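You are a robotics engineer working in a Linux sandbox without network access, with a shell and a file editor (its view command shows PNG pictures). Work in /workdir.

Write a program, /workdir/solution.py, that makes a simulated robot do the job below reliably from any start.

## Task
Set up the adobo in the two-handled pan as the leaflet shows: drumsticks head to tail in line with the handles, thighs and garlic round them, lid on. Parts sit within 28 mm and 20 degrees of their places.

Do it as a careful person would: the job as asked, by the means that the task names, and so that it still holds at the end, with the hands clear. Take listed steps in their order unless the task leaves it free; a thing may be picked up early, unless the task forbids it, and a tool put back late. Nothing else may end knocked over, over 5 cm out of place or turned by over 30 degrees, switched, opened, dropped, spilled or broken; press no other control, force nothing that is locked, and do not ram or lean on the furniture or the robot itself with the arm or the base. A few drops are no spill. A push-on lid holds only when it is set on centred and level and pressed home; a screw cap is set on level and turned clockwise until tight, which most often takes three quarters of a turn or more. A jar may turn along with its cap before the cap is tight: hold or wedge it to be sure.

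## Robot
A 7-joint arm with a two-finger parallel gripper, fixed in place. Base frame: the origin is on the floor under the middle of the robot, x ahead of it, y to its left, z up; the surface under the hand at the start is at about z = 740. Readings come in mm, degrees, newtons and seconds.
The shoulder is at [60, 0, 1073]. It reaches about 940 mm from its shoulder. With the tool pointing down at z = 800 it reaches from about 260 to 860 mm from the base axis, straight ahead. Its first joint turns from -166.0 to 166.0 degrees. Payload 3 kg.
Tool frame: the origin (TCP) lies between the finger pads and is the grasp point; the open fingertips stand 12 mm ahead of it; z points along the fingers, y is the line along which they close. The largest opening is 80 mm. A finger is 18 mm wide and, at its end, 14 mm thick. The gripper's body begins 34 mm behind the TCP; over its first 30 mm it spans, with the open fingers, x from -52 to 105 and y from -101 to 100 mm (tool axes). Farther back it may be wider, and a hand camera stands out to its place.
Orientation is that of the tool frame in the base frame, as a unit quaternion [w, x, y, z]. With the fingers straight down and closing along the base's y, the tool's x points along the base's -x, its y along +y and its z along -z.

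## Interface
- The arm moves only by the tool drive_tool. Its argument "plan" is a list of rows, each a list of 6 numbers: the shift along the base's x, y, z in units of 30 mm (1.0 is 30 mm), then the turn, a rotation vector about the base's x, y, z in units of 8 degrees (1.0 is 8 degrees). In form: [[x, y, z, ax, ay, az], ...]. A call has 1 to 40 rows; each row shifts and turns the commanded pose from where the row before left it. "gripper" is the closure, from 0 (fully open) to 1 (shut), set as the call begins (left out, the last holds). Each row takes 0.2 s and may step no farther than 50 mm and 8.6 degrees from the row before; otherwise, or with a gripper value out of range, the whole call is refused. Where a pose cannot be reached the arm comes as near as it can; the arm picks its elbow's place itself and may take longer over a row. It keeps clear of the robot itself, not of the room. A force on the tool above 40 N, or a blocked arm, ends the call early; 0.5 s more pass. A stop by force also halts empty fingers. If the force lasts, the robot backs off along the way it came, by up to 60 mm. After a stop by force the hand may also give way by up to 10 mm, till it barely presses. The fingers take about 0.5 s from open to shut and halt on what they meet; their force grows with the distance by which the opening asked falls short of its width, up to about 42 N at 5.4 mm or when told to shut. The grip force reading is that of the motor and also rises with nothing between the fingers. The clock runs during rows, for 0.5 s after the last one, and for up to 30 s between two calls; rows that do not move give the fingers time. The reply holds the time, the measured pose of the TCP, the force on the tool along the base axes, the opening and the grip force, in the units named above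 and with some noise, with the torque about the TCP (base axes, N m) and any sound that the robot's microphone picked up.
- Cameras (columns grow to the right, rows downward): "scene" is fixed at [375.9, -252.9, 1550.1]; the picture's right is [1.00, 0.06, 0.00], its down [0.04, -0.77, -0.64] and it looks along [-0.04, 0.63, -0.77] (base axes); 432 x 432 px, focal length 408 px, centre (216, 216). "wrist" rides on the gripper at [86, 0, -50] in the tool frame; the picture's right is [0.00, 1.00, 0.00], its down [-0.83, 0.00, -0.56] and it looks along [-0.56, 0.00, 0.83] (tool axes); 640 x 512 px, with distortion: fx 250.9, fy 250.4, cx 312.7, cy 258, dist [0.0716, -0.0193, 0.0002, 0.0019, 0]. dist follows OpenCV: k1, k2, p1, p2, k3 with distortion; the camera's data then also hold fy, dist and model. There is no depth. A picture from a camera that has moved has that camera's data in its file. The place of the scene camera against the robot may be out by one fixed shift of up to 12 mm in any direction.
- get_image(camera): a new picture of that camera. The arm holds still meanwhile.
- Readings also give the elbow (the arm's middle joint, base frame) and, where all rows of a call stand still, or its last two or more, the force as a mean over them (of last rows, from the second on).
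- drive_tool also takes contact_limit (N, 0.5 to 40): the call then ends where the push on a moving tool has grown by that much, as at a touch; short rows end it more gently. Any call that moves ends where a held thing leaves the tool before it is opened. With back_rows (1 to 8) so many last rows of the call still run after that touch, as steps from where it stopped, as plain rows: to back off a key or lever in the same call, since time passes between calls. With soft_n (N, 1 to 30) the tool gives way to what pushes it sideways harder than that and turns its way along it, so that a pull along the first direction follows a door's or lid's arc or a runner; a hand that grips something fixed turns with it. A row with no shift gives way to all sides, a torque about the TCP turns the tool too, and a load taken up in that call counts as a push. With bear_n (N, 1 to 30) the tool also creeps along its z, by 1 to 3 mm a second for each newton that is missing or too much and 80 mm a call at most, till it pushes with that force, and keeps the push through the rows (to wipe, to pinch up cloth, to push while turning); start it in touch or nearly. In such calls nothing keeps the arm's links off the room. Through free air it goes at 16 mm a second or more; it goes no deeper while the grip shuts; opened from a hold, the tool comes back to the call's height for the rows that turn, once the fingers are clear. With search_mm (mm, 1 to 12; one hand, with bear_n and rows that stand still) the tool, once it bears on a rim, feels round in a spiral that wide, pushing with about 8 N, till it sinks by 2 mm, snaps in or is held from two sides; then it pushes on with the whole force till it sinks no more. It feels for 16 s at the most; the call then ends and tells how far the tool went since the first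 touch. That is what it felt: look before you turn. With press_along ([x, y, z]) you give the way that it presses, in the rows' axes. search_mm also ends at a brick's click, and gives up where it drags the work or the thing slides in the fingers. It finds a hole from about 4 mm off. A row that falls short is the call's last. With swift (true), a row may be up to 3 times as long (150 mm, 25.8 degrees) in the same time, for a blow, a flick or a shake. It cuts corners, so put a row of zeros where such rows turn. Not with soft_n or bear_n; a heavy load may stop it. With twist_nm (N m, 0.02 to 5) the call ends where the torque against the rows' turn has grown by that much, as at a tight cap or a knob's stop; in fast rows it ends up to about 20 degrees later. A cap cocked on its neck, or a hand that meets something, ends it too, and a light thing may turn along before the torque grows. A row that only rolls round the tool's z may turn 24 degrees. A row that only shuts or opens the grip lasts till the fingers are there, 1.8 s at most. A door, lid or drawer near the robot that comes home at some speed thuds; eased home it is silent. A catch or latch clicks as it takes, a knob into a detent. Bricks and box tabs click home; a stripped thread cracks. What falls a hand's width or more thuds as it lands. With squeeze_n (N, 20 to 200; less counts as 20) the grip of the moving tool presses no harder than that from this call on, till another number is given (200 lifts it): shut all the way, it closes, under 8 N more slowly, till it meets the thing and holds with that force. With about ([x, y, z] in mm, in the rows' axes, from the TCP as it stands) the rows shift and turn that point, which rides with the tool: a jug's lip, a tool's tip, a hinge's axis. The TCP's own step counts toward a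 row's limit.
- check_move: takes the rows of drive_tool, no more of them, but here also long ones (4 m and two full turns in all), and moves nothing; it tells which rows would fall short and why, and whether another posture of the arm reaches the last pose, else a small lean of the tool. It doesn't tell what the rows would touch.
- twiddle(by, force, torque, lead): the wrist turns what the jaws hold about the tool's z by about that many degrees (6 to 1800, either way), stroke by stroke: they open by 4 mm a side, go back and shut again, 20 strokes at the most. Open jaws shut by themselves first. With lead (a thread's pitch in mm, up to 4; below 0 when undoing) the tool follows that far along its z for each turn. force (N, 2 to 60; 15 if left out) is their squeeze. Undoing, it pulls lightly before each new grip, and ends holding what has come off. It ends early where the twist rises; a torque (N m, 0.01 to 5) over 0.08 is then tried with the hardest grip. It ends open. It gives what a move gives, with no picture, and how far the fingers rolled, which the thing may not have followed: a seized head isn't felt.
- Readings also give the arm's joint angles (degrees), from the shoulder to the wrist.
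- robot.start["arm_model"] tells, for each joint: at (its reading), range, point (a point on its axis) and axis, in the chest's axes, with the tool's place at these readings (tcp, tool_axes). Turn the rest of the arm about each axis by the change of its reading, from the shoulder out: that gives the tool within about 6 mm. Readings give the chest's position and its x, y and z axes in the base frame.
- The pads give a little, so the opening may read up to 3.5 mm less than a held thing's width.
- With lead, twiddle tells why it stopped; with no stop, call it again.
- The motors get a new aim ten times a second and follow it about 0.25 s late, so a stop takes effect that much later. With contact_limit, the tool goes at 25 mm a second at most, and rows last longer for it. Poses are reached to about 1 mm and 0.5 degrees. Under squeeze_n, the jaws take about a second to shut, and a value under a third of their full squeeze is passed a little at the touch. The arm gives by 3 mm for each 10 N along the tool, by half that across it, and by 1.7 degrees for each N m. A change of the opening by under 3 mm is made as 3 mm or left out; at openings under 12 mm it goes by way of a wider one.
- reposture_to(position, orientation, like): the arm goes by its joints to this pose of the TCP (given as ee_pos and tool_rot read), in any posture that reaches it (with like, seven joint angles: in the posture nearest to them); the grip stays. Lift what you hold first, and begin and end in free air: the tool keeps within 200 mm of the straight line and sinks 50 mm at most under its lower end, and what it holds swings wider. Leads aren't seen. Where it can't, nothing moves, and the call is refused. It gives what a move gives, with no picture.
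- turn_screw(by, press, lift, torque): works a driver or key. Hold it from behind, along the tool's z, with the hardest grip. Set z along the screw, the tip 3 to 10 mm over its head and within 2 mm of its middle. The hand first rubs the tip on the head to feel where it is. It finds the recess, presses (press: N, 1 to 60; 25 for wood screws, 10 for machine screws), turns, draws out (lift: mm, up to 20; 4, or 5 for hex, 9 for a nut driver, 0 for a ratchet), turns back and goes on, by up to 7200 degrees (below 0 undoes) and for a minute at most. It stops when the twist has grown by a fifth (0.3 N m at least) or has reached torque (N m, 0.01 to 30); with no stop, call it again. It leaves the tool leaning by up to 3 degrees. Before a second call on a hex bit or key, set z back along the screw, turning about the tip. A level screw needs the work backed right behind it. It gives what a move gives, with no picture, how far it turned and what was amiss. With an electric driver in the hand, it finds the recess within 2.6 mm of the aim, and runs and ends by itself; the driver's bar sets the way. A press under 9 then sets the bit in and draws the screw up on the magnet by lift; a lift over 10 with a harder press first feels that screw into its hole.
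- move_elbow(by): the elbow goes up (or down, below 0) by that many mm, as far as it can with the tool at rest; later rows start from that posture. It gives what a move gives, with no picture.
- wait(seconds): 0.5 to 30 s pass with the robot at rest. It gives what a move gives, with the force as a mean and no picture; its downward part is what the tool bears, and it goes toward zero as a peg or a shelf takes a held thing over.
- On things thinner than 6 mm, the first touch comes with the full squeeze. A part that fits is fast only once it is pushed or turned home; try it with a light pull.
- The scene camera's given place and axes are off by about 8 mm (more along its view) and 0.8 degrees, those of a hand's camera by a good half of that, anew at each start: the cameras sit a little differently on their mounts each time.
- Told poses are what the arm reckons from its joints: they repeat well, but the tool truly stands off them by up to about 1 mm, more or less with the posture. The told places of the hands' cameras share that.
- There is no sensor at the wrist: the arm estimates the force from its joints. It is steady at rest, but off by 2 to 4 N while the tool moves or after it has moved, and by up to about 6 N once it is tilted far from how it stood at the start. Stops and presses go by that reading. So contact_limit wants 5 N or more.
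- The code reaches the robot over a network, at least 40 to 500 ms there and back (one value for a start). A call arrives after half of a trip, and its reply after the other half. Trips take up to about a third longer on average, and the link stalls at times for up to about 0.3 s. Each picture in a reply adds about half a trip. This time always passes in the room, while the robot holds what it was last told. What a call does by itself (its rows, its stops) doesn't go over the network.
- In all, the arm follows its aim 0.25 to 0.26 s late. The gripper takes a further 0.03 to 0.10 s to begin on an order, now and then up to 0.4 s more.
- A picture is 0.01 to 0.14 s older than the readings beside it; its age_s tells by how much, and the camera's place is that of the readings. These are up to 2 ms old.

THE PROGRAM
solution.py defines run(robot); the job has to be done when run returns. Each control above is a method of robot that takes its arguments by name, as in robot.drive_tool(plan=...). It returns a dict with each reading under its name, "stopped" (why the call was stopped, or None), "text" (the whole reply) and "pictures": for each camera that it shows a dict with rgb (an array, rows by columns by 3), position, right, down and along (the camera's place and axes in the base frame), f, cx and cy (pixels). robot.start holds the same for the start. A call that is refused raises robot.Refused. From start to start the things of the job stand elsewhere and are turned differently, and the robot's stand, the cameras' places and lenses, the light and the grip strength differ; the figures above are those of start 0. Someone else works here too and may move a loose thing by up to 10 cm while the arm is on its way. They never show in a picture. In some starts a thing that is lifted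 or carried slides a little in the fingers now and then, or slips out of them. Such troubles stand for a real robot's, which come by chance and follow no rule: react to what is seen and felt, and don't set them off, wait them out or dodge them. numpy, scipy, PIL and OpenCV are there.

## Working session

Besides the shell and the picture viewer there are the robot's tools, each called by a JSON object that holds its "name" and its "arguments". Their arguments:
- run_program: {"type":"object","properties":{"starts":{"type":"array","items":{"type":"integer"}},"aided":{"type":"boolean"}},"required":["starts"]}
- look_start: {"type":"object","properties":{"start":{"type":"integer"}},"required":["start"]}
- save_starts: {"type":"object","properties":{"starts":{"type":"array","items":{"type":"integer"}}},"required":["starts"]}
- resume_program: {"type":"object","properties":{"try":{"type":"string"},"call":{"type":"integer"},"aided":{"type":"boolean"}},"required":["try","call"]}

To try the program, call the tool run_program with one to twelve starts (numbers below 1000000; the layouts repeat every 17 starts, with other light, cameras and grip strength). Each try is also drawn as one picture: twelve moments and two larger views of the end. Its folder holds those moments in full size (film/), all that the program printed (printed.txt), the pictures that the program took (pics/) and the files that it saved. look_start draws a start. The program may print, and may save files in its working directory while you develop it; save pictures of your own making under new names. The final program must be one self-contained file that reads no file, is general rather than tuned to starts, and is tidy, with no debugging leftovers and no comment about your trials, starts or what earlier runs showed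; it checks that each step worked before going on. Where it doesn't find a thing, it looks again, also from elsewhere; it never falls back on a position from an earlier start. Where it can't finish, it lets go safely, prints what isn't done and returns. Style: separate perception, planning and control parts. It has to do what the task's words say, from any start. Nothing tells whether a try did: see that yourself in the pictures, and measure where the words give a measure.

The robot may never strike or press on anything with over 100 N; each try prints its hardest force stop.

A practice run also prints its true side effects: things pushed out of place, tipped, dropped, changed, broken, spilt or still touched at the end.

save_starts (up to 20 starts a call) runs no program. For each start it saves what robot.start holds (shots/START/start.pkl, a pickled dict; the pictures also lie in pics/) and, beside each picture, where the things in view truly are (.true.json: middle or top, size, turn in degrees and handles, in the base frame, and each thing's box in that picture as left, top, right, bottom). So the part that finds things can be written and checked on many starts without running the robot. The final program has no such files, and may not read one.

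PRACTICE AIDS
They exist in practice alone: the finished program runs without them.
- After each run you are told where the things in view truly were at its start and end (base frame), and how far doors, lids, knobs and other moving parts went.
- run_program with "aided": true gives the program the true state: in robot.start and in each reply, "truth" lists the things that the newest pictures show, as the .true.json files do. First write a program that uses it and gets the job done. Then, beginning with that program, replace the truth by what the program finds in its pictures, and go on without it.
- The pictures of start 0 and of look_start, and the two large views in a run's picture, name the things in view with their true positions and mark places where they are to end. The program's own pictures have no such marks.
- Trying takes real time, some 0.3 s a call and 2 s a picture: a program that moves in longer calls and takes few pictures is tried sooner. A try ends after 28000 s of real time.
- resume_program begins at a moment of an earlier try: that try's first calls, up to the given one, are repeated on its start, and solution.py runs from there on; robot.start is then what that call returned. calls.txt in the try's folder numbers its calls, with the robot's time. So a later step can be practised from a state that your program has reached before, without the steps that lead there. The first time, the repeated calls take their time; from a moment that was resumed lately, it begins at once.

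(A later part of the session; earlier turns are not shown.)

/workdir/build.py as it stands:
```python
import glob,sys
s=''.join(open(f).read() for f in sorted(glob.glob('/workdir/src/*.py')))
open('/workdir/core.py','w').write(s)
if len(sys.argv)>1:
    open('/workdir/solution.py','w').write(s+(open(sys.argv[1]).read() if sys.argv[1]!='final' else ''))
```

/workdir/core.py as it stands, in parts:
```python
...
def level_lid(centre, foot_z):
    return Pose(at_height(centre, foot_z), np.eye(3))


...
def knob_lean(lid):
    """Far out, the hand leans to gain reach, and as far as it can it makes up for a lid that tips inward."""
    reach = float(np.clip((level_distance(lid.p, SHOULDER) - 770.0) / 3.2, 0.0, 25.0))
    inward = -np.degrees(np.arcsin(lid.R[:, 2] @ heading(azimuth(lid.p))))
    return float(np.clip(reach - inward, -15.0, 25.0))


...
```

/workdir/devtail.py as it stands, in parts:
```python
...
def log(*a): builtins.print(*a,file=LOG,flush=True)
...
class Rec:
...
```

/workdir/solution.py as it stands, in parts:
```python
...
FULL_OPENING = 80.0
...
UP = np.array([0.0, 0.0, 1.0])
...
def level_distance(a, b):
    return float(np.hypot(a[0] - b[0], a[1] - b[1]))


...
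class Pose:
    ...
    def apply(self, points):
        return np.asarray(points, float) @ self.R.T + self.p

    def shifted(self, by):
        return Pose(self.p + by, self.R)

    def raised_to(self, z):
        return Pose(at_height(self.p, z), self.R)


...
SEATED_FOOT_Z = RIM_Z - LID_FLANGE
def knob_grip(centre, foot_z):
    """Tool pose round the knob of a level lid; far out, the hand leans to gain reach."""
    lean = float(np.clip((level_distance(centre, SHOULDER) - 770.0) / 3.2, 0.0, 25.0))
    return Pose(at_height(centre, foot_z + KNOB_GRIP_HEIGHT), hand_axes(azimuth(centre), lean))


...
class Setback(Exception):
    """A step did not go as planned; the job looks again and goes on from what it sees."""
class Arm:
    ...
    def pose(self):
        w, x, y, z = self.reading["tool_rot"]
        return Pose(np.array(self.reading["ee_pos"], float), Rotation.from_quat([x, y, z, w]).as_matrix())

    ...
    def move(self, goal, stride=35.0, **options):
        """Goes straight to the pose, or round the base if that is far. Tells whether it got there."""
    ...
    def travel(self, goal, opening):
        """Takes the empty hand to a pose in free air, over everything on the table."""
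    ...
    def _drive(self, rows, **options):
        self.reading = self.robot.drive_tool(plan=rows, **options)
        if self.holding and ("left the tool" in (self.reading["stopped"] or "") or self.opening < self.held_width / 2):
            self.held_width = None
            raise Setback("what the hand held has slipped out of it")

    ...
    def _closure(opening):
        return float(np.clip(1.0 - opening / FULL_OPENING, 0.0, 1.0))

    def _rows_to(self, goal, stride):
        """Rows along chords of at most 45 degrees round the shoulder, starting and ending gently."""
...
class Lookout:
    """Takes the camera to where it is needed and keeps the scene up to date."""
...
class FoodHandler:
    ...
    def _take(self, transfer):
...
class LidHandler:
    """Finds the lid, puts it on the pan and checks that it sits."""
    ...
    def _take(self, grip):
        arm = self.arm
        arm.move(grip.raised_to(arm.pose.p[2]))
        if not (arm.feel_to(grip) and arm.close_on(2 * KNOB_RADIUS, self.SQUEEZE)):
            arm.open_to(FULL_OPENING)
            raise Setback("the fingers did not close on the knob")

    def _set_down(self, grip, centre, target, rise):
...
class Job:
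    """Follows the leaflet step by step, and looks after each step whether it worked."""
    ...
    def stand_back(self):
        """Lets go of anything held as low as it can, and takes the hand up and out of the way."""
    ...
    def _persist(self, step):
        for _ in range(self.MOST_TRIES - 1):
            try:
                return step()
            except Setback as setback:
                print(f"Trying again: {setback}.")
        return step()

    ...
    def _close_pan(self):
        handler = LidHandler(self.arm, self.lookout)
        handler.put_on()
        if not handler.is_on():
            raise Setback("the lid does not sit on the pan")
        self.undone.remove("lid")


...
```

```bash
cd /workdir; cat src/57_choose.py src/60_arm.py src/65_lookout.py
```

```text
# ======================================================================================
# Planning: which piece to move next
# ======================================================================================

class Chooser:
    """Picks the next move toward the leaflet's layout. `failures` are hand poses at which something went wrong."""

    WORTH_ANOTHER_GO = (0.62, 0.62, 0.75, 0.85, 1.0)    # shares of the tolerance, by the goes a slot has had
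    NO_RISK, SMALL_RISK = 1.2, 2.5
    SHIFTS = ((0, 0), (3, 0), (-3, 0), (0, 3), (0, -3), (7, 0), (-7, 0), (0, 7), (0, -7), (13, 0), (-13, 0), (0, 13), (0, -13))

    def __init__(self, scene, failures):
        self.scene, self.failures = scene, failures
        self.goes = dict.fromkeys(LEAFLET, 0)

    def next_transfer(self):
        """The next transfer, or None if all is in place or nothing more can be done."""
        for slot, planners in self._ways():
            best = None
            for planner in planners:
                best = planner.best(best.cost - 0.5 if best else np.inf) or best
            if best:
                if slot:
                    self.goes[slot] += 1
                return best
        return None

    def _ways(self):
        """Yields groups of planners, the most pressing first, each with the slot that it would fill:
        for pieces astray in the pan from the top down, for those barely in place, and for the open slots in order."""
        scene, placed = self.scene, self.scene.filled()
        open_slots = [slot for slot in LEAFLET if slot not in placed]
        loose = sorted((piece for piece in scene.pieces if piece not in placed.values()), key=lambda piece: -piece.pose.p[2])
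        for piece in (piece for piece in loose if scene.in_pan(piece.pose.p)):
            slots = [slot for slot in open_slots if slot.shape is piece.shape]
            yield from self._ways_out_of_place(piece, sorted(slots, key=lambda slot: slot.misfit(piece, scene.pan)))
        for slot, piece in placed.items():
            if slot.misfit(piece, scene.pan) > self.WORTH_ANOTHER_GO[min(self.goes[slot], 4)]:
                yield slot, [self._to_slot(piece, slot, self.SMALL_RISK)]
        for slot in open_slots:
            pieces = [piece for piece in loose if piece.shape is slot.shape and not scene.in_pan(piece.pose.p)]
            yield from self._ways_into_pan(sorted(pieces, key=lambda piece: level_distance(piece.pose.p, SHOULDER)), slot)

    def _ways_into_pan(self, pieces, slot):
        """Straight to the slot, or first set right on the tray; rather than risk a slip, first aside."""
        for risk in (self.NO_RISK, self.SMALL_RISK, np.inf):
            yield slot, (self._to_slot(piece, slot, risk) for piece in pieces)
            yield None, (self._to_tray(piece, risk) for piece in pieces if piece.tilt > 20.0)
            if risk == self.NO_RISK:
                yield None, (self._aside(piece) for piece in pieces if not has_room(self.scene, piece, piece.pose.p))

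    def _ways_out_of_place(self, piece, slots):
        """To a slot or out to the tray; rather than risk a slip, first aside or the pieces round it out."""
        for risk in (self.SMALL_RISK, np.inf):
            for slot in slots:
                yield slot, [self._to_slot(piece, slot, risk)]
            yield None, [self._to_tray(piece, risk)]
            if risk == self.SMALL_RISK and not has_room(self.scene, piece, piece.pose.p):
                yield None, [self._aside(piece)]
                for other in self.scene.pan_mates(piece):
                    yield None, [self._to_tray(other, risk)]

    def _to_slot(self, piece, slot, risk):
        pan = self.scene.pan
        yaw = None if slot.shape.standing else yaw_of(pan.R[:, 0]) + slot.yaw
        aims = [(np.hypot(*shift) / 5.0, pan.apply((*np.add(slot.aim, shift), 0.0)), yaw) for shift in self.SHIFTS]
        return TransferPlanner(self.scene, piece, aims, 24.0, risk, self.failures)

    def _to_tray(self, piece, risk):
        def crowding(spot):
            return 150.0 / np.linalg.norm(self.scene.obstacles(spot, piece)[:, :2] - spot[:2], axis=1).min()

        aims = sorted(((crowding(spot), spot, None) for spot in self._tray_spots()), key=lambda aim: aim[0])[:6]
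        return RightingPlanner(self.scene, piece, aims, max(piece.tilt - 25.0, 30.0), risk, self.failures)

    def _aside(self, piece):
        scene = self.scene
        pan_spots = scene.pan.apply([(x, y, 0.0) for x, y in product(range(-60, 61, 20), repeat=2)])
        aims = [(level_distance(spot, piece.pose.p) / 40.0, spot, None)
                for spot in (pan_spots if scene.in_pan(piece.pose.p) else self._tray_spots())
                if level_distance(spot, piece.pose.p) > 28.0 and has_room(scene, piece, spot)]
        return ShiftPlanner(scene, piece, aims, 180.0, np.inf, self.failures)

    def _tray_spots(self):
        return self.scene.tray.apply([(x, y, 0.0) for x in range(-50, 51, 25) for y in range(-100, 101, 25)])


# ======================================================================================
# Planning: the lid
# ======================================================================================

KNOB_GRIP_HEIGHT = LID_HEIGHT - 8.5     # of the TCP over the lid's foot
SEATED_FOOT_Z = RIM_Z - LID_FLANGE


def level_lid(centre, foot_z):
    return Pose(at_height(centre, foot_z), np.eye(3))


def knob_grip(lid, lean):
    """Tool pose round the lid's knob, with the hand leaning outward by that much against the lid."""
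    tipped = from_rotvec(np.degrees(np.arccos(lid.R[2, 2])) * unit(np.cross(UP, lid.R[:, 2])))
    return Pose(lid.apply(KNOB_GRIP_HEIGHT * UP), tipped @ hand_axes(azimuth(lid.p), lean))


def knob_lean(lid):
    """Far out, the hand leans to gain reach, and as far as it can it makes up for a lid that tips inward."""
    reach = float(np.clip((level_distance(lid.p, SHOULDER) - 770.0) / 3.2, 0.0, 25.0))
    inward = -np.degrees(np.arcsin(lid.R[:, 2] @ heading(azimuth(lid.p))))
    return float(np.clip(reach - inward, -15.0, 25.0))


# ======================================================================================
# Control: the arm
# ======================================================================================

class Setback(Exception):
    """A step did not go as planned; the job looks again and goes on from what it sees."""


class Arm:
    """Moves the hand and takes pictures with it."""

    SAFE_Z = 900.0
    TOUCH = 8.0
    EASY_POSTURE = (10.0, 0.0, 120.0, 0.0, 50.0)

    def __init__(self, robot):
        self.robot = robot
        self.reading = robot.start
        self.mount = np.zeros(6)
        self.held_width = None

    @property
    def pose(self):
        w, x, y, z = self.reading["tool_rot"]
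        return Pose(np.array(self.reading["ee_pos"], float), Rotation.from_quat([x, y, z, w]).as_matrix())

    @property
    def opening(self):
        return float(self.reading["grip_width"])

    @property
    def holding(self):
        return self.held_width is not None

    def picture(self):
        picture = self.robot.get_image(camera="wrist")["pictures"]["wrist"]
        return View(picture, self.pose, self.opening, self.mount)

    def is_at(self, goal, within=5.0):
        here = self.pose
        return np.linalg.norm(here.p - goal.p) < within and np.linalg.norm(to_rotvec(here.R @ goal.R.T)) < 3.0

    def move(self, goal, stride=35.0, **options):
        """Goes straight to the pose, or round the base if that is far. Tells whether it got there."""
        rows = self._rows_to(goal, stride) + [[0.0] * 6]
        for first in range(0, len(rows), 40):
            self._drive(rows[first:first + 40], **options)
            if self.reading["stopped"]:
                break
        return self.is_at(goal, 3.0 if self.reading["stopped"] else 5.0)

    def feel_to(self, goal, touch=TOUCH):
        """Goes slowly to the pose, creeping at the end, and stops at a touch. Tells whether it got there."""
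        way = goal.p - self.pose.p
        if np.linalg.norm(way) > 40.0:
            self.move(goal.shifted(-30.0 * unit(way)), 20.0, contact_limit=touch)
            if self.reading["stopped"]:
                return False
        return self.move(goal, 2.5, contact_limit=touch)

    def rise(self, z):
        if self.pose.p[2] < z - 3.0:
            self.move(self.pose.raised_to(z), 25.0)

    def travel(self, goal, opening):
        """Takes the empty hand to a pose in free air, over everything on the table."""
        self.rise(self.SAFE_Z)
        if self._is_wound_up():
            self._unwind()
        above = goal.raised_to(max(goal.p[2], self.SAFE_Z))
        if not self.move(above, 42.0, gripper=self._closure(opening)):
            self._unwind()
            if not self.move(above, 30.0, gripper=self._closure(opening)):
                raise Setback("the hand did not get to where it was sent")
        if not self.is_at(goal) and not self.move(goal):
            raise Setback("the hand did not get down to where it was sent")

    def close_on(self, width, squeeze):
        """Shuts the fingers. Tells whether they hold something of about that width."""
        self._drive([[0.0] * 6], gripper=1.0, squeeze_n=squeeze)
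        self.held_width = self.opening if -9.0 < self.opening - width < 7.0 else None
        return self.holding

    def open_to(self, opening):
        self.held_width = None
        self._drive([[0.0] * 6], gripper=self._closure(opening))

    def _drive(self, rows, **options):
        self.reading = self.robot.drive_tool(plan=rows, **options)
        if self.holding and ("left the tool" in (self.reading["stopped"] or "") or self.opening < self.held_width / 2):
            self.held_width = None
            raise Setback("what the hand held has slipped out of it")

    def _is_wound_up(self):
        angles = self.reading["joint angles"]
        return abs(angles[2]) > 70.0 or abs(angles[4]) > 100.0

    def _unwind(self):
        """Draws the hand in, high over the table, and goes by the joints to an easy posture there."""
        self.rise(1000.0)
        bearing = azimuth(self.pose.p)
        home = Pose(SHOULDER + 430.0 * heading(bearing) + 1090.0 * UP, hand_axes(bearing))
        self.move(Pose(home.p, self.pose.R))
        x, y, z, w = Rotation.from_matrix(home.R).as_quat().tolist()
        try:
            self.reading = self.robot.reposture_to(position=home.p.tolist(), orientation=[w, x, y, z],
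                                                   like=[bearing, *self.EASY_POSTURE, 0.0])
        except self.robot.Refused as refusal:
            raise Setback(f"the arm cannot change its posture: {refusal}") from None

    @staticmethod
    def _closure(opening):
        return float(np.clip(1.0 - opening / FULL_OPENING, 0.0, 1.0))

    def _rows_to(self, goal, stride):
        """Rows along chords of at most 45 degrees round the shoulder, starting and ending gently."""
        start = self.pose
        ends = np.array([[level_distance(pose.p, SHOULDER), azimuth(pose.p), pose.p[2]] for pose in (start, goal)])
        chords = int(abs(ends[1, 1] - ends[0, 1]) / 45.0) + 1
        corners = np.array([SHOULDER + radius * heading(bearing) + z * UP
                            for radius, bearing, z in np.linspace(ends[0], ends[1], chords + 1)])
        way = chords * np.linalg.norm(np.diff(corners, axis=0), axis=1).max()
        angles, swing = hand_angles(start), hand_angles(goal) - hand_angles(start)
        count = int(max(way / stride, np.abs(swing).sum() / 8.0)) + 1
        weights = np.ones(count) if count < 3 else np.r_[0.5, np.ones(count - 1), 0.5]
        rows, last = [], start
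        for share in np.cumsum(weights) / weights.sum():
            place = [np.interp(share * chords, np.arange(chords + 1), column) for column in corners.T]
            pose = Pose(np.array(place), hand_axes(*(angles + share * swing)))
            rows.append(np.r_[(pose.p - last.p) / 30.0, to_rotvec(pose.R @ last.R.T) / 8.0].tolist())
            last = pose
        return rows


# ======================================================================================
# Control: looking round
# ======================================================================================

class Lookout:
    """Takes the camera to where it is needed and keeps the scene up to date."""

    def __init__(self, arm):
        self.arm = arm
        self.scene = None
        self.lid_spot = None

    def views_from(self, poses):
        views = []
        for pose in poses:
            self.arm.travel(pose, FULL_OPENING)
            views.append(self.arm.picture())
        return views

    def survey(self, spot, name):
        """Looks over ever more of the table until `spot` makes something of the pictures."""
        views = []
        for bearings in SURVEY_BEARINGS:
            bearings = sorted(bearings, reverse=bool(azimuth(self.arm.pose.p) > np.mean(bearings)))
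            views += self.views_from(map(survey_pose, bearings))
            found = spot(views)
            if found is not None:
                return found
        raise Setback(f"the {name} is nowhere to be seen")

    def first_look(self):
        """Finds the pan, the tray and the food, and calibrates the camera on the way."""
        def spot_all(views):
            centre = spot_pan(views)
            places = [] if centre is None else spot_food(views, centre)
            return (centre, places, spot_lid(views)) if places else None

        centre, places, self.lid_spot = self.survey(spot_all, "pan or the food")
        for place in places:
            views = self.views_from([viewpoint(centre, 340.0), *calibration_viewpoints(place), *scan_viewpoints(place)])
            mount = calibrate_mount(views, place)
            if mount is None:
                continue
            self.arm.mount = mount
            for view in views:
                view.camera = view.corrected(mount)
            pan = locate_pan(views[:1], Pose(centre, turn("z", azimuth(centre) - 90.0)))
            if pan is None:
                raise Setback("the pan is not where it was")
            tray = locate_tray(views[-3:], place)
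            if tray:
                self.scene = Scene(pan, tray)
                self.scene.absorb(views[-3:], place)
                return
        raise Setback("the tray was not made out")

    def scan(self, place, height=SCAN_HEIGHT, yaw_offset=0.0):
        """Scans the pan if the place lies in it, and else the table round the place."""
        scene = self.scene
        if not scene.in_pan(place):
            views = self.views_from(scan_viewpoints(place, height, yaw_offset))
            scene.move_tray(locate_tray(views, scene.tray.p) or scene.tray)
            scene.absorb(views, place)
            return
        for _ in range(3):
            guess = scene.pan
            views = self.views_from(scan_viewpoints(guess.p, height, yaw_offset))
            pan = locate_pan(views, guess)
            scene.move_pan(pan or Pose(self.survey(spot_pan, "pan"), guess.R))
            if pan and level_distance(pan.p, guess.p) < 25.0:
                scene.absorb(views, pan.p)
                return
        raise Setback("the pan could not be made out")

    def take_stock(self, last_seen):
        """Scans one place after another until every piece is accounted for, or no place is left."""
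        for scan in search_places(self.scene, last_seen):
            if not self.scene.missing():
                return
            self.scan(*scan)
```

```bash
cd /workdir; cat src/68_handling.py src/70_job.py; echo ------; cat devtail.py; echo -----; cat droptail.py
```

```text
# ======================================================================================
# Control: handling the food and the lid
# ======================================================================================

class FoodHandler:
    """Carries out transfers. `failures` collects the hand's poses at which something went wrong."""

    SQUEEZE = 20.0

    def __init__(self, arm, scene):
        self.arm, self.scene = arm, scene
        self.failures = []
        self.doubted = []

    def carry_out(self, transfer):
        self._take(transfer)
        try:
            self._bring(transfer)
        except Setback:
            if self.arm.holding:
                self._put_back(transfer)
            else:
                self.failures.append(transfer.grip.pose)
            raise
        self._let_go()

    def _take(self, transfer):
        arm, grip, piece = self.arm, transfer.grip, transfer.piece
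        near = backed_off(grip.pose)
        arm.travel(transfer.hover, grip.opening)
        self.scene.forget(piece)
        seen_twice = any(level_distance(place, piece.pose.p) < 3.0 for place in self.doubted)
        if not still_in_place(arm.picture(), piece) and not seen_twice:
            self.doubted.append(piece.pose.p)
            raise Setback(f"the {piece.shape.name} is not where it was")
        if not (arm.feel_to(near) and arm.feel_to(grip.pose)):
            trouble = "the hand met something on its way down to"
        elif not arm.close_on(grip.width, self.SQUEEZE):
            trouble = "the fingers did not close on"
        else:
            return
        self.failures.append(grip.pose)
        arm.open_to(grip.opening)
        if arm.pose.p[2] < near.p[2]:
            arm.move(near, 20.0)
        raise Setback(f"{trouble} the {piece.shape.name}")

    def _bring(self, transfer):
        arm, scene, name = self.arm, self.scene, transfer.piece.shape.name
        if not self._follow(transfer.route):
            self.failures.append(transfer.release)
            raise Setback(f"the {name} could not be carried to its place")
        entering = scene.in_pan(transfer.release.p) and not scene.in_pan(transfer.piece.pose.p)
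        if entering and pan_has_moved(arm.picture(), scene.pan):
            raise Setback("the pan is not where it was")
        if not arm.feel_to(transfer.release) and not arm.is_at(transfer.release, 12.0):
            self.failures.append(transfer.release)
            raise Setback(f"something is in the way of the {name}")

    def _follow(self, route):
        """Carries the piece through the poses: briskly above the rim or on the way up, by feel elsewhere."""
        arm = self.arm
        return all(arm.move(pose, 25.0) if pose.p[2] > CLEAR_Z else
                   arm.move(pose, 12.0) if pose.p[2] > arm.pose.p[2] + 10.0 else arm.feel_to(pose) for pose in route)

    def _put_back(self, transfer):
        """Takes a piece that was lifted high back to where it lay; one that was only shifted stays where it is."""
        arm, route = self.arm, transfer.route
        if route[-1].p[2] > CLEAR_Z:
            arm.rise(route[-1].p[2])
            self._follow([*route[-2::-1], transfer.grip.pose.shifted(2.0 * UP)])
        self._let_go()

    def _let_go(self):
        """Opens just enough to free the piece and draws the fingers out along their length."""
        arm = self.arm
        arm.open_to(arm.opening + 2 * RELEASE_GAP + 1.5)
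        arm.move(backed_off(arm.pose), 12.0)
        arm.rise(Arm.SAFE_Z)


class LidHandler:
    """Puts the lid on the pan and checks that it sits. `home` is where it lay on the table."""

    SQUEEZE = 60.0
    CARRY_FOOT_Z = RIM_Z + 18.0

    def __init__(self, arm, lookout):
        self.arm, self.lookout = arm, lookout
        self.home = None

    def put_on(self):
        """Takes the lid from the table to the pan; if it will not sit there, it goes back."""
        self.home = self._find()
        lean = knob_lean(self.home)
        self._take(knob_grip(self.home, lean))
        try:
            self._set_down(level_lid(self.lookout.scene.pan.p, SEATED_FOOT_Z), lean, 3.5)
        except Setback:
            if self.arm.holding:
                self._set_down(self.home, lean)
            raise

    def is_on(self):
        pan = self.lookout.scene.pan
        centre = locate_lid(self.lookout.views_from(scan_viewpoints(pan.p)), pan.p, SEATED_FOOT_Z)
        return centre is not None and level_distance(centre, pan.p) < 6.0

    def clear_away(self, last_seen):
        """Looks where the lid has got to, and takes it home unless it lies level on the table."""
        lookout = self.lookout
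        for place in (last_seen, lookout.scene.pan.p, self.home.p):
            lid = locate_leaning_lid(lookout.views_from(scan_viewpoints(place, 370.0)), place)
            if lid:
                break
        lookout.lid_spot = lid.p if lid else None
        if lid and lid.p[2] > TABLE_Z + 4.0:
            lean = knob_lean(lid)
            grip = knob_grip(lid, lean)
            self.arm.travel(grip.shifted(-60.0 * grip.R[:, 2]), FULL_OPENING)
            self._take(grip)
            self._set_down(self.home, lean)
            lookout.lid_spot = self.home.p

    def _find(self):
        """Goes over the knob of the lid on the table, looking again from nearer until two looks agree."""
        lookout, agreed = self.lookout, False
        for _ in range(5):
            if lookout.lid_spot is None:
                lookout.lid_spot = lookout.survey(spot_lid, "lid")
            guess = level_lid(lookout.lid_spot, TABLE_Z)
            grip = knob_grip(guess, knob_lean(guess))
            pose = grip.raised_to(900.0) if agreed else grip.raised_to(980.0).shifted(-60.0 * heading(azimuth(guess.p)))
            lookout.lid_spot = locate_lid(lookout.views_from([pose]), guess.p, TABLE_Z)
            if agreed and lookout.lid_spot is not None and level_distance(lookout.lid_spot, guess.p) < 5.0:
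                return level_lid(lookout.lid_spot, TABLE_Z)
            agreed = lookout.lid_spot is not None
        raise Setback("the lid could not be made out")

    def _take(self, grip):
        arm = self.arm
        if not (arm.feel_to(grip) and arm.close_on(2 * KNOB_RADIUS, self.SQUEEZE)):
            arm.open_to(FULL_OPENING)
            raise Setback("the fingers did not close on the knob")

    def _set_down(self, lid, lean, within=np.inf):
        """Carries the lid to that place and lets it go there, if it comes to rest `within` mm of that height."""
        arm, resting = self.arm, knob_grip(lid, lean)
        over = resting.shifted((self.CARRY_FOOT_Z - lid.p[2]) * UP)
        tipped = abs(hand_angles(arm.pose)[1:] - hand_angles(over)[1:]).max()
        arm.move(arm.pose.raised_to(over.p[2] + LID_RADIUS * np.sin(np.radians(tipped))), 15.0)
        if not arm.move(over, 20.0):
            raise Setback("the lid could not be carried to its place")
        arm.feel_to(resting.shifted(-8.0 * UP), 10.0)
        if abs(arm.pose.p[2] - resting.p[2]) > within:
            raise Setback("the lid did not sink into the pan")
        arm.open_to(FULL_OPENING)
        arm.rise(Arm.SAFE_Z + 30.0)


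# ======================================================================================
# The job
# ======================================================================================

class Job:
    """Follows the leaflet step by step, and looks after each step whether it worked."""

    MOST_TRANSFERS = 40
    MOST_TRIES = 6

    def __init__(self, robot):
        self.arm = Arm(robot)
        self.lookout = Lookout(self.arm)
        self.lid_handler = LidHandler(self.arm, self.lookout)
        self.food_handler = None
        self.lid_is_on = False

    def do(self):
        lookout = self.lookout
        self._persist(lookout.first_look)
        self._persist(lookout.take_stock, lookout.scene.tray.p)
        self.food_handler = FoodHandler(self.arm, lookout.scene)
        chooser = Chooser(lookout.scene, self.food_handler.failures)
        for _ in range(self.MOST_TRIES):
            for transfer in islice(iter(chooser.next_transfer, None), self.MOST_TRANSFERS):
                self._move_piece(transfer)
            if self._close_pan():
                return

    def not_done(self):
        filled = self.lookout.scene.filled() if self.lookout.scene else ()
        return ([f"the {slot.shape.name} at {slot.place}" for slot in LEAFLET if slot not in filled]
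                + ([] if self.lid_is_on else ["the lid"]))

    def stand_back(self):
        """Lets go of anything held as low as it can, and takes the hand up and out of the way."""
        arm = self.arm
        try:
            if arm.holding:
                arm.feel_to(arm.pose.raised_to(FLOOR_Z + 20.0))
                arm.open_to(FULL_OPENING)
            arm.travel(survey_pose(azimuth(arm.pose.p)), FULL_OPENING)
        except Setback as setback:
            print(f"While standing back: {setback}.")

    def _persist(self, step, *arguments):
        for _ in range(self.MOST_TRIES - 1):
            try:
                return step(*arguments)
            except Setback as setback:
                print(f"Trying again: {setback}.")
        return step(*arguments)

    def _move_piece(self, transfer):
        """Carries out one transfer, and looks at what has come of it."""
        scene = self.lookout.scene
        try:
            self.food_handler.carry_out(transfer)
            place = transfer.release.p
        except Setback as setback:
            print(f"Looking again: {setback}.")
            place = self.arm.pose.p
        self._persist(self.lookout.scan, place)
        if not scene.in_pan(place) and (scene.in_pan(transfer.piece.pose.p) or scene.in_pan(transfer.release.p)):
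            self._persist(self.lookout.scan, scene.pan.p)
        self._persist(self.lookout.take_stock, place)

    def _close_pan(self):
        """Puts the lid on and tells whether it sits. If not, it is cleared away and the pan is looked at anew."""
        handler = self.lid_handler
        try:
            handler.put_on()
        except Setback as setback:
            print(f"Looking again: {setback}.")
        last_seen = self.arm.pose.p
        self.lid_is_on = self._persist(handler.is_on)
        if not self.lid_is_on:
            if handler.home:
                self._persist(handler.clear_away, last_seen)
            self._persist(self.lookout.scan, self.lookout.scene.pan.p)
            self._persist(self.lookout.take_stock, self.lookout.scene.pan.p)
        return self.lid_is_on


def run(robot):
    job = Job(robot)
    try:
        job.do()
    except (Setback, robot.Refused) as trouble:
        print(f"Stopping: {trouble}.")
    job.stand_back()
    not_done = job.not_done()
    print(f"Not done: {', '.join(not_done)}." if not_done else "The adobo is laid out and the lid is on.")
------


# ---- development logging (not part of the final program) ----
import pickle, builtins, time
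LOG=open('log.txt','w'); DATA=[]
def log(*a): builtins.print(*a,file=LOG,flush=True)
def print(*a): log('>>',*a); builtins.print(*a)
class Rec:
    def __init__(s,r): s.r=r; s.start=r.start; s.Refused=r.Refused; s.n=0; s.last=r.start
    def drive_tool(s,**k):
        o=s.r.drive_tool(**k); s.n+=1; s.last=o
        if o['stopped'] or 'reach' in o['text']: log('   !',s.n,o['stopped'],o['ee_pos'],o['wrist_force'],o['grip_width'],o['joint angles'],[l for l in o['text'].split('\n') if 'reach' in l])
        elif 'squeeze_n' in k: log('   closed',s.n,o['grip_width'],o['grasp_force'],o['wrist_force'])
        if 'sound' in o['text'] or 'heard' in o['text']: log('   snd',s.n,[l for l in o['text'].split('\n') if 'sound' in l or 'heard' in l])
        return o
    def reposture_to(s,**k):
        s.n+=1; o=s.r.reposture_to(**k); log('reposture',s.n,s.last['joint angles'],o['joint angles'],o['stopped']); s.last=o; return o
    def get_image(s,**k):
        o=s.r.get_image(**k); s.n+=1; s.truth=o.get('truth'); s.pic=o['pictures']['wrist']; return o
_pic=Arm.picture
def picture(s):
    v=_pic(s); v.index=len(DATA); v.truth=s.robot.truth
    DATA.append(dict(call=s.robot.n,pic=s.robot.pic,tool=(v.tool.p,v.tool.R),w=v.opening,truth=s.robot.truth,mount=s.mount,q=s.reading['joint angles'],tag='')); return v
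Arm.picture=picture
def describe(sc,p):
    if sc.in_pan(p.pose.p):
        l=sc.pan.inverse()@p.pose; m=min(s.misfit(p,sc.pan) for s in LEAFLET if s.shape is p.shape)
        return f"{p.shape.name[0]}[{l.p[0]:.0f},{l.p[1]:.0f},{l.p[2]:.0f} y{yaw_of(l.R[:,0]):.0f} t{p.tilt:.0f} m{p.match:.2f} fit{m:.2f}]"
    return f"{p.shape.name[0]}({p.pose.p[0]:.0f},{p.pose.p[1]:.0f},{p.pose.p[2]:.0f} y{yaw_of(p.pose.R[:,0]):.0f} t{p.tilt:.0f} m{p.match:.2f})"
_abs=Scene.absorb
def absorb(s,views,centre):
    t0=time.time(); _abs(s,views,centre); inp=s.in_pan(centre)
    for v in views: DATA[v.index].update(tag='scan',centre=np.array(centre),pan=(s.pan.p,s.pan.R))
    log('scan',views[0].index,'call',DATA[views[-1].index]['call'],'pan' if inp else np.round(centre[:2]),s.pan.p[:2].round(1),round(yaw_of(s.pan.R[:,0]),1),'others',len(s.others),f'{time.time()-t0:.0f}s',' '.join(describe(s,p) for p in sorted(s.pieces,key=lambda p:p.shape.name) if s.in_pan(p.pose.p)==inp))
Scene.absorb=absorb
_nt=Chooser.next_transfer
def next_transfer(s):
    t0=time.time(); g0=dict(s.goes); sc=s.scene; c=_nt(s)
    if c:
        t=c; slot=([k for k in g0 if g0[k]!=s.goes[k]] or [None])[0]; g=t.grip; loc=t.piece.pose.inverse()@g.pose; pl=sc.pan.inverse()@t.release@g.held
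        log(f"PLAN {describe(sc,t.piece)} -> {slot.place if slot else 'tray' if len(t.route)==3 else 'shift+%.0f'%(t.route[0].p[2]-g.pose.p[2])} cost {t.cost:.1f} grip {g.cost:.1f} at {loc.p.round()} z {g.pose.p[2]:.0f} skew {wrap(2*(hand_angles(g.pose)[0]-yaw_of(t.piece.pose.R[:,0])))/2:.0f} lean {hand_angles(g.pose)[1:].round()} open {g.opening:.0f} w {g.width:.0f} | place {pl.p.round()} tilt {Piece(None,pl).tilt:.0f} z {t.release.p[2]:.0f} lean {hand_angles(t.release)[1:].round()} yaw {hand_angles(g.pose)[0]-azimuth(g.pose.p):.0f}>{hand_angles(t.release)[0]-azimuth(t.release.p):.0f} {time.time()-t0:.0f}s")
    else: log('PLAN none')
    return c
Chooser.next_transfer=next_transfer
_sp=still_in_place
def still_in_place(view,piece):
    r=_sp(view,piece); DATA[view.index].update(tag='hover',piece=(piece.shape.name,piece.pose.p,piece.pose.R)); log('   hover',view.index,r); return r
_pm=pan_has_moved
def pan_has_moved(view,pan):
    r=_pm(view,pan); grid=Grid(pan.p,290.,1.25); sc=_rim_scores(view,grid); c,b=_best_cell(grid,sc,130.); DATA[view.index].update(tag='over',pan=(pan.p,pan.R))
    log('   over',view.index,r,round(b,2),round(_best_cell(grid,sc,5.)[1],2),(c-pan.p)[:2].round(1),'z',view.tool.p[2].round(),'w',view.opening); return r
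_ll=locate_lid
def locate_lid(views,near,foot):
    r=_ll(views,near,foot); log('   lid',views[0].index,r if r is None else (r[:2].round(1),(r-near)[:2].round(1)))
    for v in views: DATA[v.index].update(tag='lid')
    return r
_run=run
def run(robot):
    t0=time.time()
    try: _run(Rec(robot))
    finally:
        log('real',round(time.time()-t0)); pickle.dump(DATA,open('data.pkl','wb'))
-----

# ---- practice harness: lets go of pieces mid-carry to exercise the recovery ----
DROPS=dict(left=2,chance=0.4,lid=False)
_bring=FoodHandler._bring
def bring(s,t):
    arm=s.arm
    if not hasattr(arm,'rng'): arm.rng=np.random.default_rng(int(abs(arm.robot.start['pictures']['scene']['position'][0])*10))
    if DROPS['left'] and arm.rng.random()<DROPS['chance'] and not s.scene.in_pan(t.grip.pose.p) and s.scene.in_pan(t.release.p):
        DROPS['left']-=1
        s._follow(t.route[:2]); rows=arm._rows_to(t.route[2],25.); k=int(arm.rng.integers(1,len(rows)))
        arm._drive(rows[:k]); w=arm.opening; arm.held_width=None
        arm._drive(rows[k:k+2],gripper=arm._closure(w+8)); log('DROP',t.piece.shape.name,k,len(rows),arm.pose.p.round(),'r',round(level_distance(arm.pose.p,s.scene.pan.p)))
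        raise Setback('dropped for practice')
    _bring(s,t)
FoodHandler._bring=bring
_abs2=Scene.absorb
def absorb2(s,views,centre):
    _abs2(s,views,centre)
    T={(t['name'],tuple(t['centre'])):t for v in views for t in (v.truth or []) if 'chicken' in t['name'] or 'garlic' in t['name']}
    for t in T.values():
        c=np.array(t['centre'])
        if s.in_pan(c)!=s.in_pan(centre) or level_distance(c,centre)>190: continue
        m=[p for p in s.pieces if p.shape.name[:5] in t['name'] and np.linalg.norm(p.pose.p-c)<12]
        if not m or abs(m[0].tilt-t['tilt'])>20 or (t['tilt']<20 and not m[0].shape.standing and abs(wrap(yaw_of(m[0].pose.R[:,0])-t['yaw']))>10): log('   TRUTH',t['name'][-9:],c.round(),'y',t['yaw'],'t',t['tilt'],'seen' if m else 'MISSED')
Scene.absorb=absorb2
```

```bash
cd /workdir; python3 build.py devtail.py; python3 -c "import ast;ast.parse(open('solution.py').read())"; cat lg.py hl.py; ls runs | tail -30
```

```text
"""short view of run logs: lg.py 013 -> unusual lines + last pan scan"""
import sys,glob,re
for f in sorted(glob.glob(f'/workdir/runs/{sys.argv[1]}*/log.txt'),key=lambda f:int(re.search(r'start(\d+)',f)[1])):
    L=open(f).read().split('\n'); print('==',f.split('/')[3],'plans',sum(l.startswith('PLAN') for l in L),[l for l in L if l.startswith('real')])
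    for i,l in enumerate(L):
        if (l.startswith('>>') and 'laid out' not in l) or l.startswith('reposture') or (l.startswith('   !') and not L[i-1].startswith('   closed') or 'left the' in l): print('  ',i,re.sub('; the commanded pose now.*?got','',l)[:210])
    P=[l for l in L if l.startswith('scan') and ' pan ' in l]
    if P: print('   fits',re.findall(r'fit(\d\.\d+)',P[-1]))
"""hl.py RUN: recovery-related log lines"""
import sys,re
for r in sys.argv[1:]:
  L=open(f'/workdir/runs/{r}/log.txt').read().split('\n'); print('==',r); ns=0
  for i,l in enumerate(L):
    l=re.sub(r'the force on the tool changed.*?got','touch',l); l=re.sub(r'\[[-\d\., ]{35,}\] \[\]','',l); l=re.sub('; the commanded pose.*?one','',l)
    if l.startswith('scan'):
        odd=[x for x in re.findall(r'[dtg][\(\[][^\)\]]*[\)\]]',l.split('others')[1]) if int(re.search(r' t(\d+)',x)[1])>5 or ('fit' in x and float(x.split('fit')[1][:-1])>0.6) or (x[1]=='(' and not 760<=int(x.split(',')[2].split()[0])<=765)]
        if not odd: ns+=1; continue
        l=' '.join(l.split()[:5])[:24]+' '+' '.join(odd)
    elif l.startswith('PLAN'):
        if '(' in l[:7] and ' t0 ' in l[:40] and 'tray' not in l and float(re.search(r'cost (\S+)',l)[1])<9 and ',759' not in l[:24]: continue
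        l=re.sub(r' yaw.*','',l)
    elif not (l.startswith(('DROP','   TRUTH','>>','   !','repost'))) or 'practice' in l: continue
    print(f'[{ns}]' if ns>2 else '',re.sub(r'\s+',' ',l).replace('-0.','0').replace('Looking again: ','').replace('. ',' ').replace('.]',']')); ns=0
013_start38
013_start39
013_start40
013_start41
013_start42
013_start43
013_start44
013_start45
013_start46
013_start47
014_start48
014_start49
014_start50
014_start51
014_start52
014_start53
014_start54
014_start55
014_start56
014_start57
014_start58
014_start59
015_start60
015_start61
015_start62
015_start63
015_start64
015_start65
015_start66
015_start67
```

{"name": "run_program", "arguments": {"starts": [68,69,70,71]}}

```text
start 68: the program ran to its end; ended at 557 s after 210 calls; force stops 0; side effects: none; picture: runs/016_start68/film.png
truly, at the start (base frame, mm): two handled pan middle [344.0, 442.0, 775.0], turned -40.0 degrees; seasoned chicken drumstick middle [428.0, 141.0, 763.0], turned -46.0 degrees; seasoned chicken drumstick middle [481.0, 192.0, 763.0], turned -46.0 degrees; seasoned chicken drumstick middle [534.0, 244.0, 763.0], turned -46.0 degrees; seasoned chicken thigh middle [580.0, 301.0, 761.0], turned 44.0 degrees; whole garlic head middle [511.0, 71.0, 764.0], turned -46.0 degrees; seasoned chicken thigh middle [643.0, 237.0, 761.0], turned 44.0 degrees; whole garlic head middle [575.0, 134.0, 764.0], turned -46.0 degrees; knobbed pan lid middle [60.0, 709.0, 771.0], turned 29.0 degrees
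truly, at the end (base frame, mm): two handled pan middle [344.0, 442.0, 775.0], turned -40.0 degrees; seasoned chicken drumstick middle [344.0, 442.0, 763.0], turned -130.0 degrees; seasoned chicken drumstick middle [304.0, 478.0, 763.0], turned 51.0 degrees; seasoned chicken drumstick middle [389.0, 407.0, 763.0], turned 51.0 degrees; seasoned chicken thigh middle [401.0, 509.0, 761.0], turned -40.0 degrees; whole garlic head middle [266.0, 509.0, 764.0], turned 80.0 degrees; seasoned chicken thigh middle [291.0, 374.0, 761.0], turned 141.0 degrees; whole garlic head middle [424.0, 376.0, 764.0], turned 79.0 degrees; knobbed pan lid middle [345.0, 442.0, 835.0], turned -3.0 degrees
The adobo is laid out and the lid is on.

start 69: the program ran to its end; ended at 568 s after 210 calls; force stops 0; side effects: none; picture: runs/016_start69/film.png
truly, at the start (base frame, mm): two handled pan middle [395.0, 464.0, 775.0], turned -45.0 degrees; seasoned chicken drumstick middle [497.0, 186.0, 763.0], turned -51.0 degrees; seasoned chicken drumstick middle [555.0, 232.0, 763.0], turned -51.0 degrees; seasoned chicken drumstick middle [612.0, 279.0, 763.0], turned -51.0 degrees; seasoned chicken thigh middle [663.0, 331.0, 761.0], turned 39.0 degrees; whole garlic head middle [573.0, 109.0, 764.0], turned -51.0 degrees; seasoned chicken thigh middle [720.0, 261.0, 761.0], turned 39.0 degrees; whole garlic head middle [643.0, 165.0, 764.0], turned -51.0 degrees; knobbed pan lid middle [122.0, 731.0, 771.0], turned 133.0 degrees
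truly, at the end (base frame, mm): two handled pan middle [395.0, 464.0, 775.0], turned -45.0 degrees; seasoned chicken drumstick middle [395.0, 464.0, 763.0], turned -134.0 degrees; seasoned chicken drumstick middle [352.0, 508.0, 763.0], turned 48.0 degrees; seasoned chicken drumstick middle [440.0, 420.0, 763.0], turned 46.0 degrees; seasoned chicken thigh middle [459.0, 526.0, 761.0], turned -45.0 degrees; whole garlic head middle [322.0, 538.0, 764.0], turned 70.0 degrees; seasoned chicken thigh middle [330.0, 400.0, 761.0], turned 133.0 degrees; whole garlic head middle [470.0, 388.0, 764.0], turned 9.0 degrees; knobbed pan lid middle [396.0, 465.0, 835.0], turned 102.0 degrees
The adobo is laid out and the lid is on.

start 70: the program ran to its end; ended at 494 s after 208 calls; force stops 0; side effects: none; picture: runs/016_start70/film.png
truly, at the start (base frame, mm): two handled pan middle [335.0, 478.0, 775.0], turned -46.0 degrees; seasoned chicken drumstick middle [424.0, 166.0, 763.0], turned -45.0 degrees; seasoned chicken drumstick middle [488.0, 239.0, 763.0], turned -40.0 degrees; seasoned chicken drumstick middle [535.0, 296.0, 763.0], turned -40.0 degrees; seasoned chicken thigh middle [574.0, 358.0, 761.0], turned 50.0 degrees; whole garlic head middle [531.0, 122.0, 764.0], turned -40.0 degrees; seasoned chicken thigh middle [644.0, 301.0, 761.0], turned 50.0 degrees; whole garlic head middle [588.0, 191.0, 764.0], turned -40.0 degrees; knobbed pan lid middle [40.0, 715.0, 771.0], turned -118.0 degrees; white enamel tray middle [545.0, 252.0, 747.0], turned -40.0 degrees; adobo leaflet middle [552.0, 725.0, 873.0], turned -45.0 degrees
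truly, at the end (base frame, mm): two handled pan middle [335.0, 478.0, 775.0], turned -46.0 degrees; seasoned chicken drumstick middle [294.0, 518.0, 763.0], turned 43.0 degrees; seasoned chicken drumstick middle [335.0, 478.0, 763.0], turned -135.0 degrees; seasoned chicken drumstick middle [374.0, 437.0, 763.0], turned 43.0 degrees; seasoned chicken thigh middle [397.0, 539.0, 761.0], turned -46.0 degrees; whole garlic head middle [264.0, 552.0, 764.0], turned 80.0 degrees; seasoned chicken thigh middle [275.0, 416.0, 761.0], turned 133.0 degrees; whole garlic head middle [405.0, 404.0, 764.0], turned 80.0 degrees; knobbed pan lid middle [335.0, 478.0, 835.0], turned -149.0 degrees
The adobo is laid out and the lid is on.

start 71: the program ran to its end; ended at 484 s after 212 calls; force stops 0; side effects: none; picture: runs/016_start71/film.png
truly, at the start (base frame, mm): two handled pan middle [294.0, 413.0, 775.0], turned -45.0 degrees; seasoned chicken drumstick middle [384.0, 152.0, 763.0], turned -45.0 degrees; seasoned chicken drumstick middle [437.0, 204.0, 763.0], turned -45.0 degrees; seasoned chicken drumstick middle [489.0, 256.0, 763.0], turned -45.0 degrees; seasoned chicken thigh middle [534.0, 315.0, 761.0], turned 45.0 degrees; whole garlic head middle [457.0, 74.0, 764.0], turned -10.0 degrees; seasoned chicken thigh middle [598.0, 251.0, 761.0], turned 45.0 degrees; whole garlic head middle [534.0, 115.0, 765.0], turned 1.0 degrees; knobbed pan lid middle [5.0, 679.0, 771.0], turned -84.0 degrees; white enamel tray middle [495.0, 212.0, 747.0], turned -45.0 degrees
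truly, at the end (base frame, mm): two handled pan middle [294.0, 413.0, 775.0], turned -45.0 degrees; seasoned chicken drumstick middle [293.0, 414.0, 763.0], turned -135.0 degrees; seasoned chicken drumstick middle [256.0, 449.0, 763.0], turned 44.0 degrees; seasoned chicken drumstick middle [337.0, 370.0, 763.0], turned 44.0 degrees; seasoned chicken thigh middle [359.0, 475.0, 761.0], turned -44.0 degrees; whole garlic head middle [221.0, 486.0, 764.0], turned 110.0 degrees; seasoned chicken thigh middle [234.0, 350.0, 761.0], turned 136.0 degrees; whole garlic head middle [366.0, 340.0, 764.0], turned 16.0 degrees; knobbed pan lid middle [294.0, 413.0, 835.0], turned -118.0 degrees; adobo leaflet middle [539.0, 684.0, 873.0], turned -50.0 degrees
The adobo is laid out and the lid is on.
```

```bash
cd /workdir; python3 lg.py 016; grep -h "PLAN" runs/016_start68/log.txt | cut -c1-230; python3 hl.py 016_start69 016_start70 016_start71 | cut -c1-220
```

```text
== 016_start68 plans 9 ['real 553']
   fits ['0.22', '0.15', '0.04', '0.13', '0.13', '0.17', '0.15']
== 016_start69 plans 9 ['real 542']
   fits ['0.45', '0.44', '0.07', '0.26', '0.19', '0.12', '0.06']
== 016_start70 plans 9 ['real 499']
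   fits ['0.24', '0.28', '0.03', '0.09', '0.10', '0.21', '0.17']
== 016_start71 plans 9 ['real 494']
   39 reposture 187 [-71.3, 37.0, 127.1, 136.2, -30.3, 71.0, -76.6] [46.0, -21.4, 1.8, 138.2, 0.8, 63.0, -0.7] None
   fits ['0.06', '0.40', '0.06', '0.13', '0.09', '0.19', '0.09']
PLAN d(428,142,763 y-46 t0 m0.83) -> (0, 0) cost 0.6 grip 0.3 at [-13.   0.   1.] z 764 skew -1 lean [-0.  0.] open 56 w 44 | place [ -0.  -0. 765.] tilt 0 z 766 lean [-0.  0.] yaw 110>-8 2s
PLAN d(481,193,763 y-47 t0 m0.87) -> (-50, 0) cost 3.0 grip 0.4 at [-17.  -1.   1.] z 764 skew -1 lean [-0.  0.] open 60 w 44 | place [-56.  -0. 788.] tilt 0 z 789 lean [-0.  0.] yaw -74>-15 4s
PLAN d(534,244,763 y-47 t0 m0.89) -> shift+4 cost 5.7 grip 4.8 at [-26.  -1.   1.] z 764 skew 29 lean [-0.  0.] open 69 w 53 | place [281. -59. 765.] tilt 0 z 765 lean [-0.  0.] yaw 132>134 8s
PLAN d(528,220,763 y-23 t0 m0.83) -> (50, 0) cost 2.6 grip 0.3 at [-17.  -1.   1.] z 764 skew -1 lean [-0.  0.] open 60 w 44 | place [ 56.  -0. 782.] tilt 0 z 783 lean [-0.  0.] yaw -50>-2 2s
PLAN t(581,303,760 y43 t0 m0.83) -> (0, 92) cost 5.6 grip 0.4 at [-8. -1.  0.] z 760 skew -7 lean [-0.  0.] open 69 w 53 | place [ -0.  90. 804.] tilt 0 z 804 lean [-0.  0.] yaw 187>76 8s
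PLAN t(642,238,760 y45 t0 m0.81) -> (0, -92) cost 5.4 grip 0.2 at [-8. -1.  0.] z 760 skew -7 lean [-0.  0.] open 69 w 53 | place [ -0. -90. 804.] tilt 0 z 804 lean [-0.  0.] yaw 16>75 3s
PLAN g(511,71,764 y0 t0 m0.86) -> (-100, 0) cost 2.1 grip 0.2 at [ 0.  1. -3.] z 762 skew 0 lean [-0.  0.] open 56 w 42 | place [-103.    0.  783.] tilt 0 z 781 lean [-0.  0.] yaw -9>57 19s
PLAN g(576,133,764 y0 t0 m0.77) -> (100, 0) cost 2.1 grip 0.2 at [ 0.  1. -3.] z 762 skew 0 lean [-0.  0.] open 56 w 42 | place [103.   0. 783.] tilt 0 z 781 lean [-0.  0.] yaw -15>79 16s
PLAN none
== 016_start69
[9] PLAN none
  ! 201 stopped in row 15: touch [395.0, 463.9, 858.1] [0.9, 1.1, -2.8] 39.0 
 >> The adobo is laid out and the lid is on.
== 016_start70
[9] PLAN none
  ! 199 stopped in row 15: touch [335.0, 477.6, 858.6] [-1.0, 1.0, -4.1] 38.9 
 >> The adobo is laid out and the lid is on.
== 016_start71
[8] reposture 187 [-71.3, 37.0, 127.1, 136.2, -30.3, 71.0, -76.6] [46.0, -21.4, 1.8, 138.2, 0.8, 63.0, 07] None
 PLAN none
  ! 203 stopped in row 14: touch [293.7, 413.1, 858.8] [05, -1.9, -2.2] 39.4 
 >> The adobo is laid out and the lid is on.
```

View /workdir/runs/016_start68/film.png

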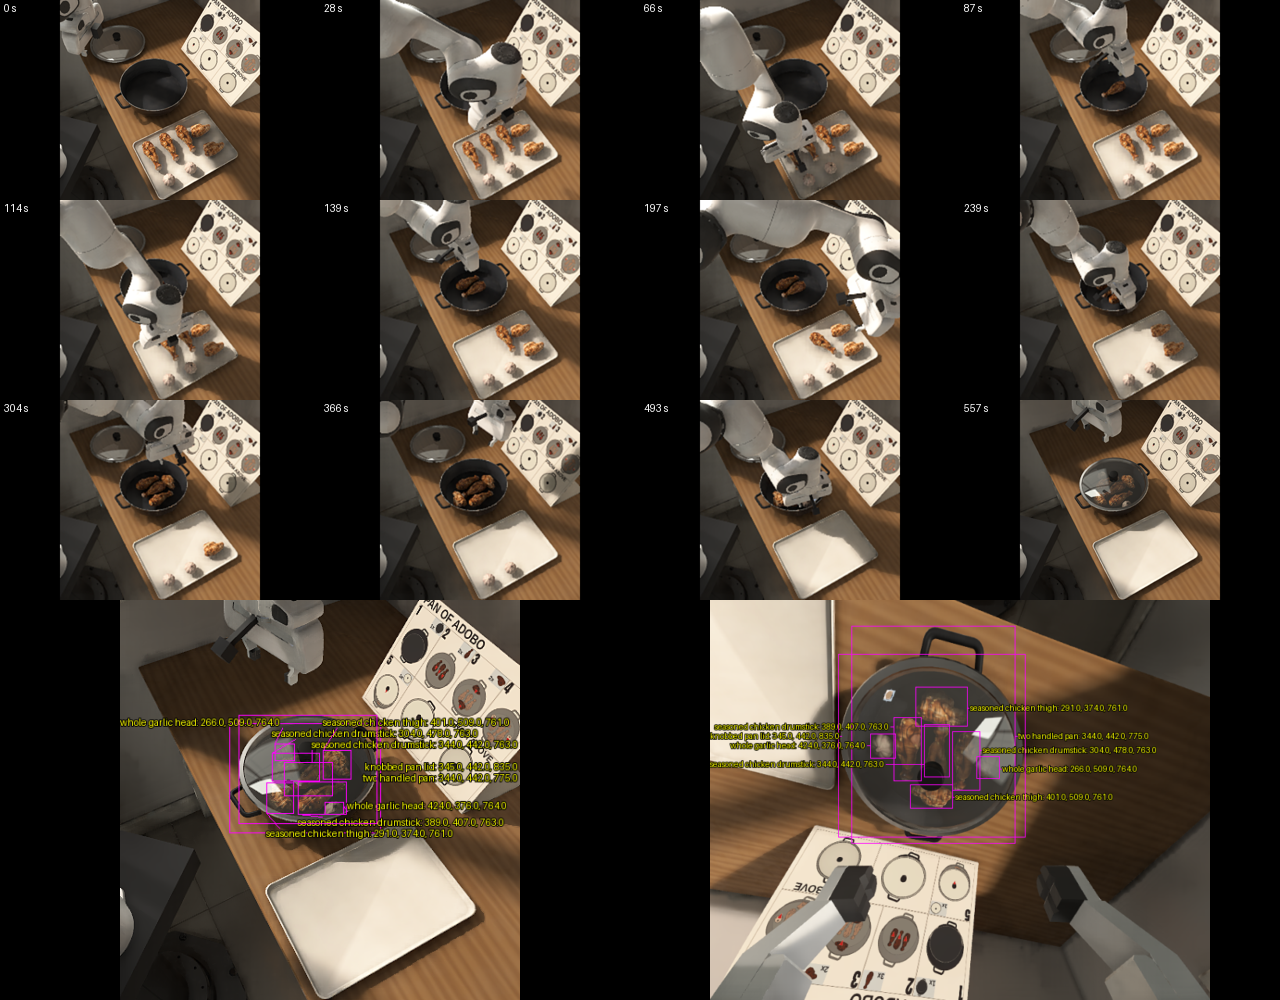

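```bash
cd /workdir; cp solution.py sol_016.py
cat > lidtail.py <<'EOF'

# ---- practice harness: lets go of the lid mid-carry to exercise the recovery ----
_sd=LidHandler._set_down
def set_down(s,lid,lean,within=np.inf):
    arm=s.arm
    if within<10 and getattr(arm,'drop_at',None) is not None:
        share,arm.drop_at=arm.drop_at,None
        over=knob_grip(lid,lean).shifted((s.CARRY_FOOT_Z-lid.p[2])*UP)
        arm.move(arm.pose.raised_to(over.p[2]),15.)
        rows=arm._rows_to(over,20.); k=max(1,int(share*len(rows)))
        arm._drive(rows[:k]); w=arm.opening; arm.held_width=None
        arm._drive(rows[k:k+2]+[[0.]*6],gripper=arm._closure(w+14)); log('DROP lid',k,len(rows),arm.pose.p.round(),'r',round(level_distance(arm.pose.p,s.lookout.scene.pan.p)))
        raise Setback('dropped for practice')
    _sd(s,lid,lean,within)
LidHandler._set_down=set_down
_lll=locate_leaning_lid
def locate_leaning_lid(views,near):
    t0=time.time(); r=_lll(views,near)
    for v in views: DATA[v.index].update(tag='leaning',centre=np.array(near))
    T=[t for v in views for t in (v.truth or []) if 'lid' in t['name']]
    log('LEANING',views[0].index,None if r is None else (r.apply(31.5*UP).round(1),round(float(np.degrees(np.arccos(r.R[2,2]))),1)),'truth',(T[0]['centre'],T[0]['tilt']) if T else None,f'{time.time()-t0:.0f}s')
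    return r
Lookout.take_stock=lambda s,p:None
def run(robot):
    rng=np.random.default_rng(int(abs(robot.start['pictures']['scene']['position'][0])*10))
    job=Job(Rec(robot)); h=job.lid_handler
    try:
        job._persist(job.lookout.first_look)
        for i in range(3):
            job.arm.drop_at=rng.uniform(0.1,0.95)
            for n in range(4):
                if job._close_pan(): break
            log('ROUND',i,'on',job.lid_is_on,'tries',n+1)
            if not job.lid_is_on or i==2: break
            lid=level_lid(job.lookout.scene.pan.p,SEATED_FOOT_Z); lean=knob_lean(h.home); g=knob_grip(lid,lean)
            job.arm.travel(g.raised_to(920.),FULL_OPENING); h._take(g); h._set_down(h.home,lean); job.lookout.lid_spot=h.home.p
    except Setback as e: log('STOP',e)
    finally: pickle.dump(DATA,open('data.pkl','wb'))
    job.stand_back()
EOF
cat devtail.py lidtail.py > tmp/tail.py; python3 build.py tmp/tail.py; python3 -c "import ast;ast.parse(open('solution.py').read())"
```

```text
(no output)
```

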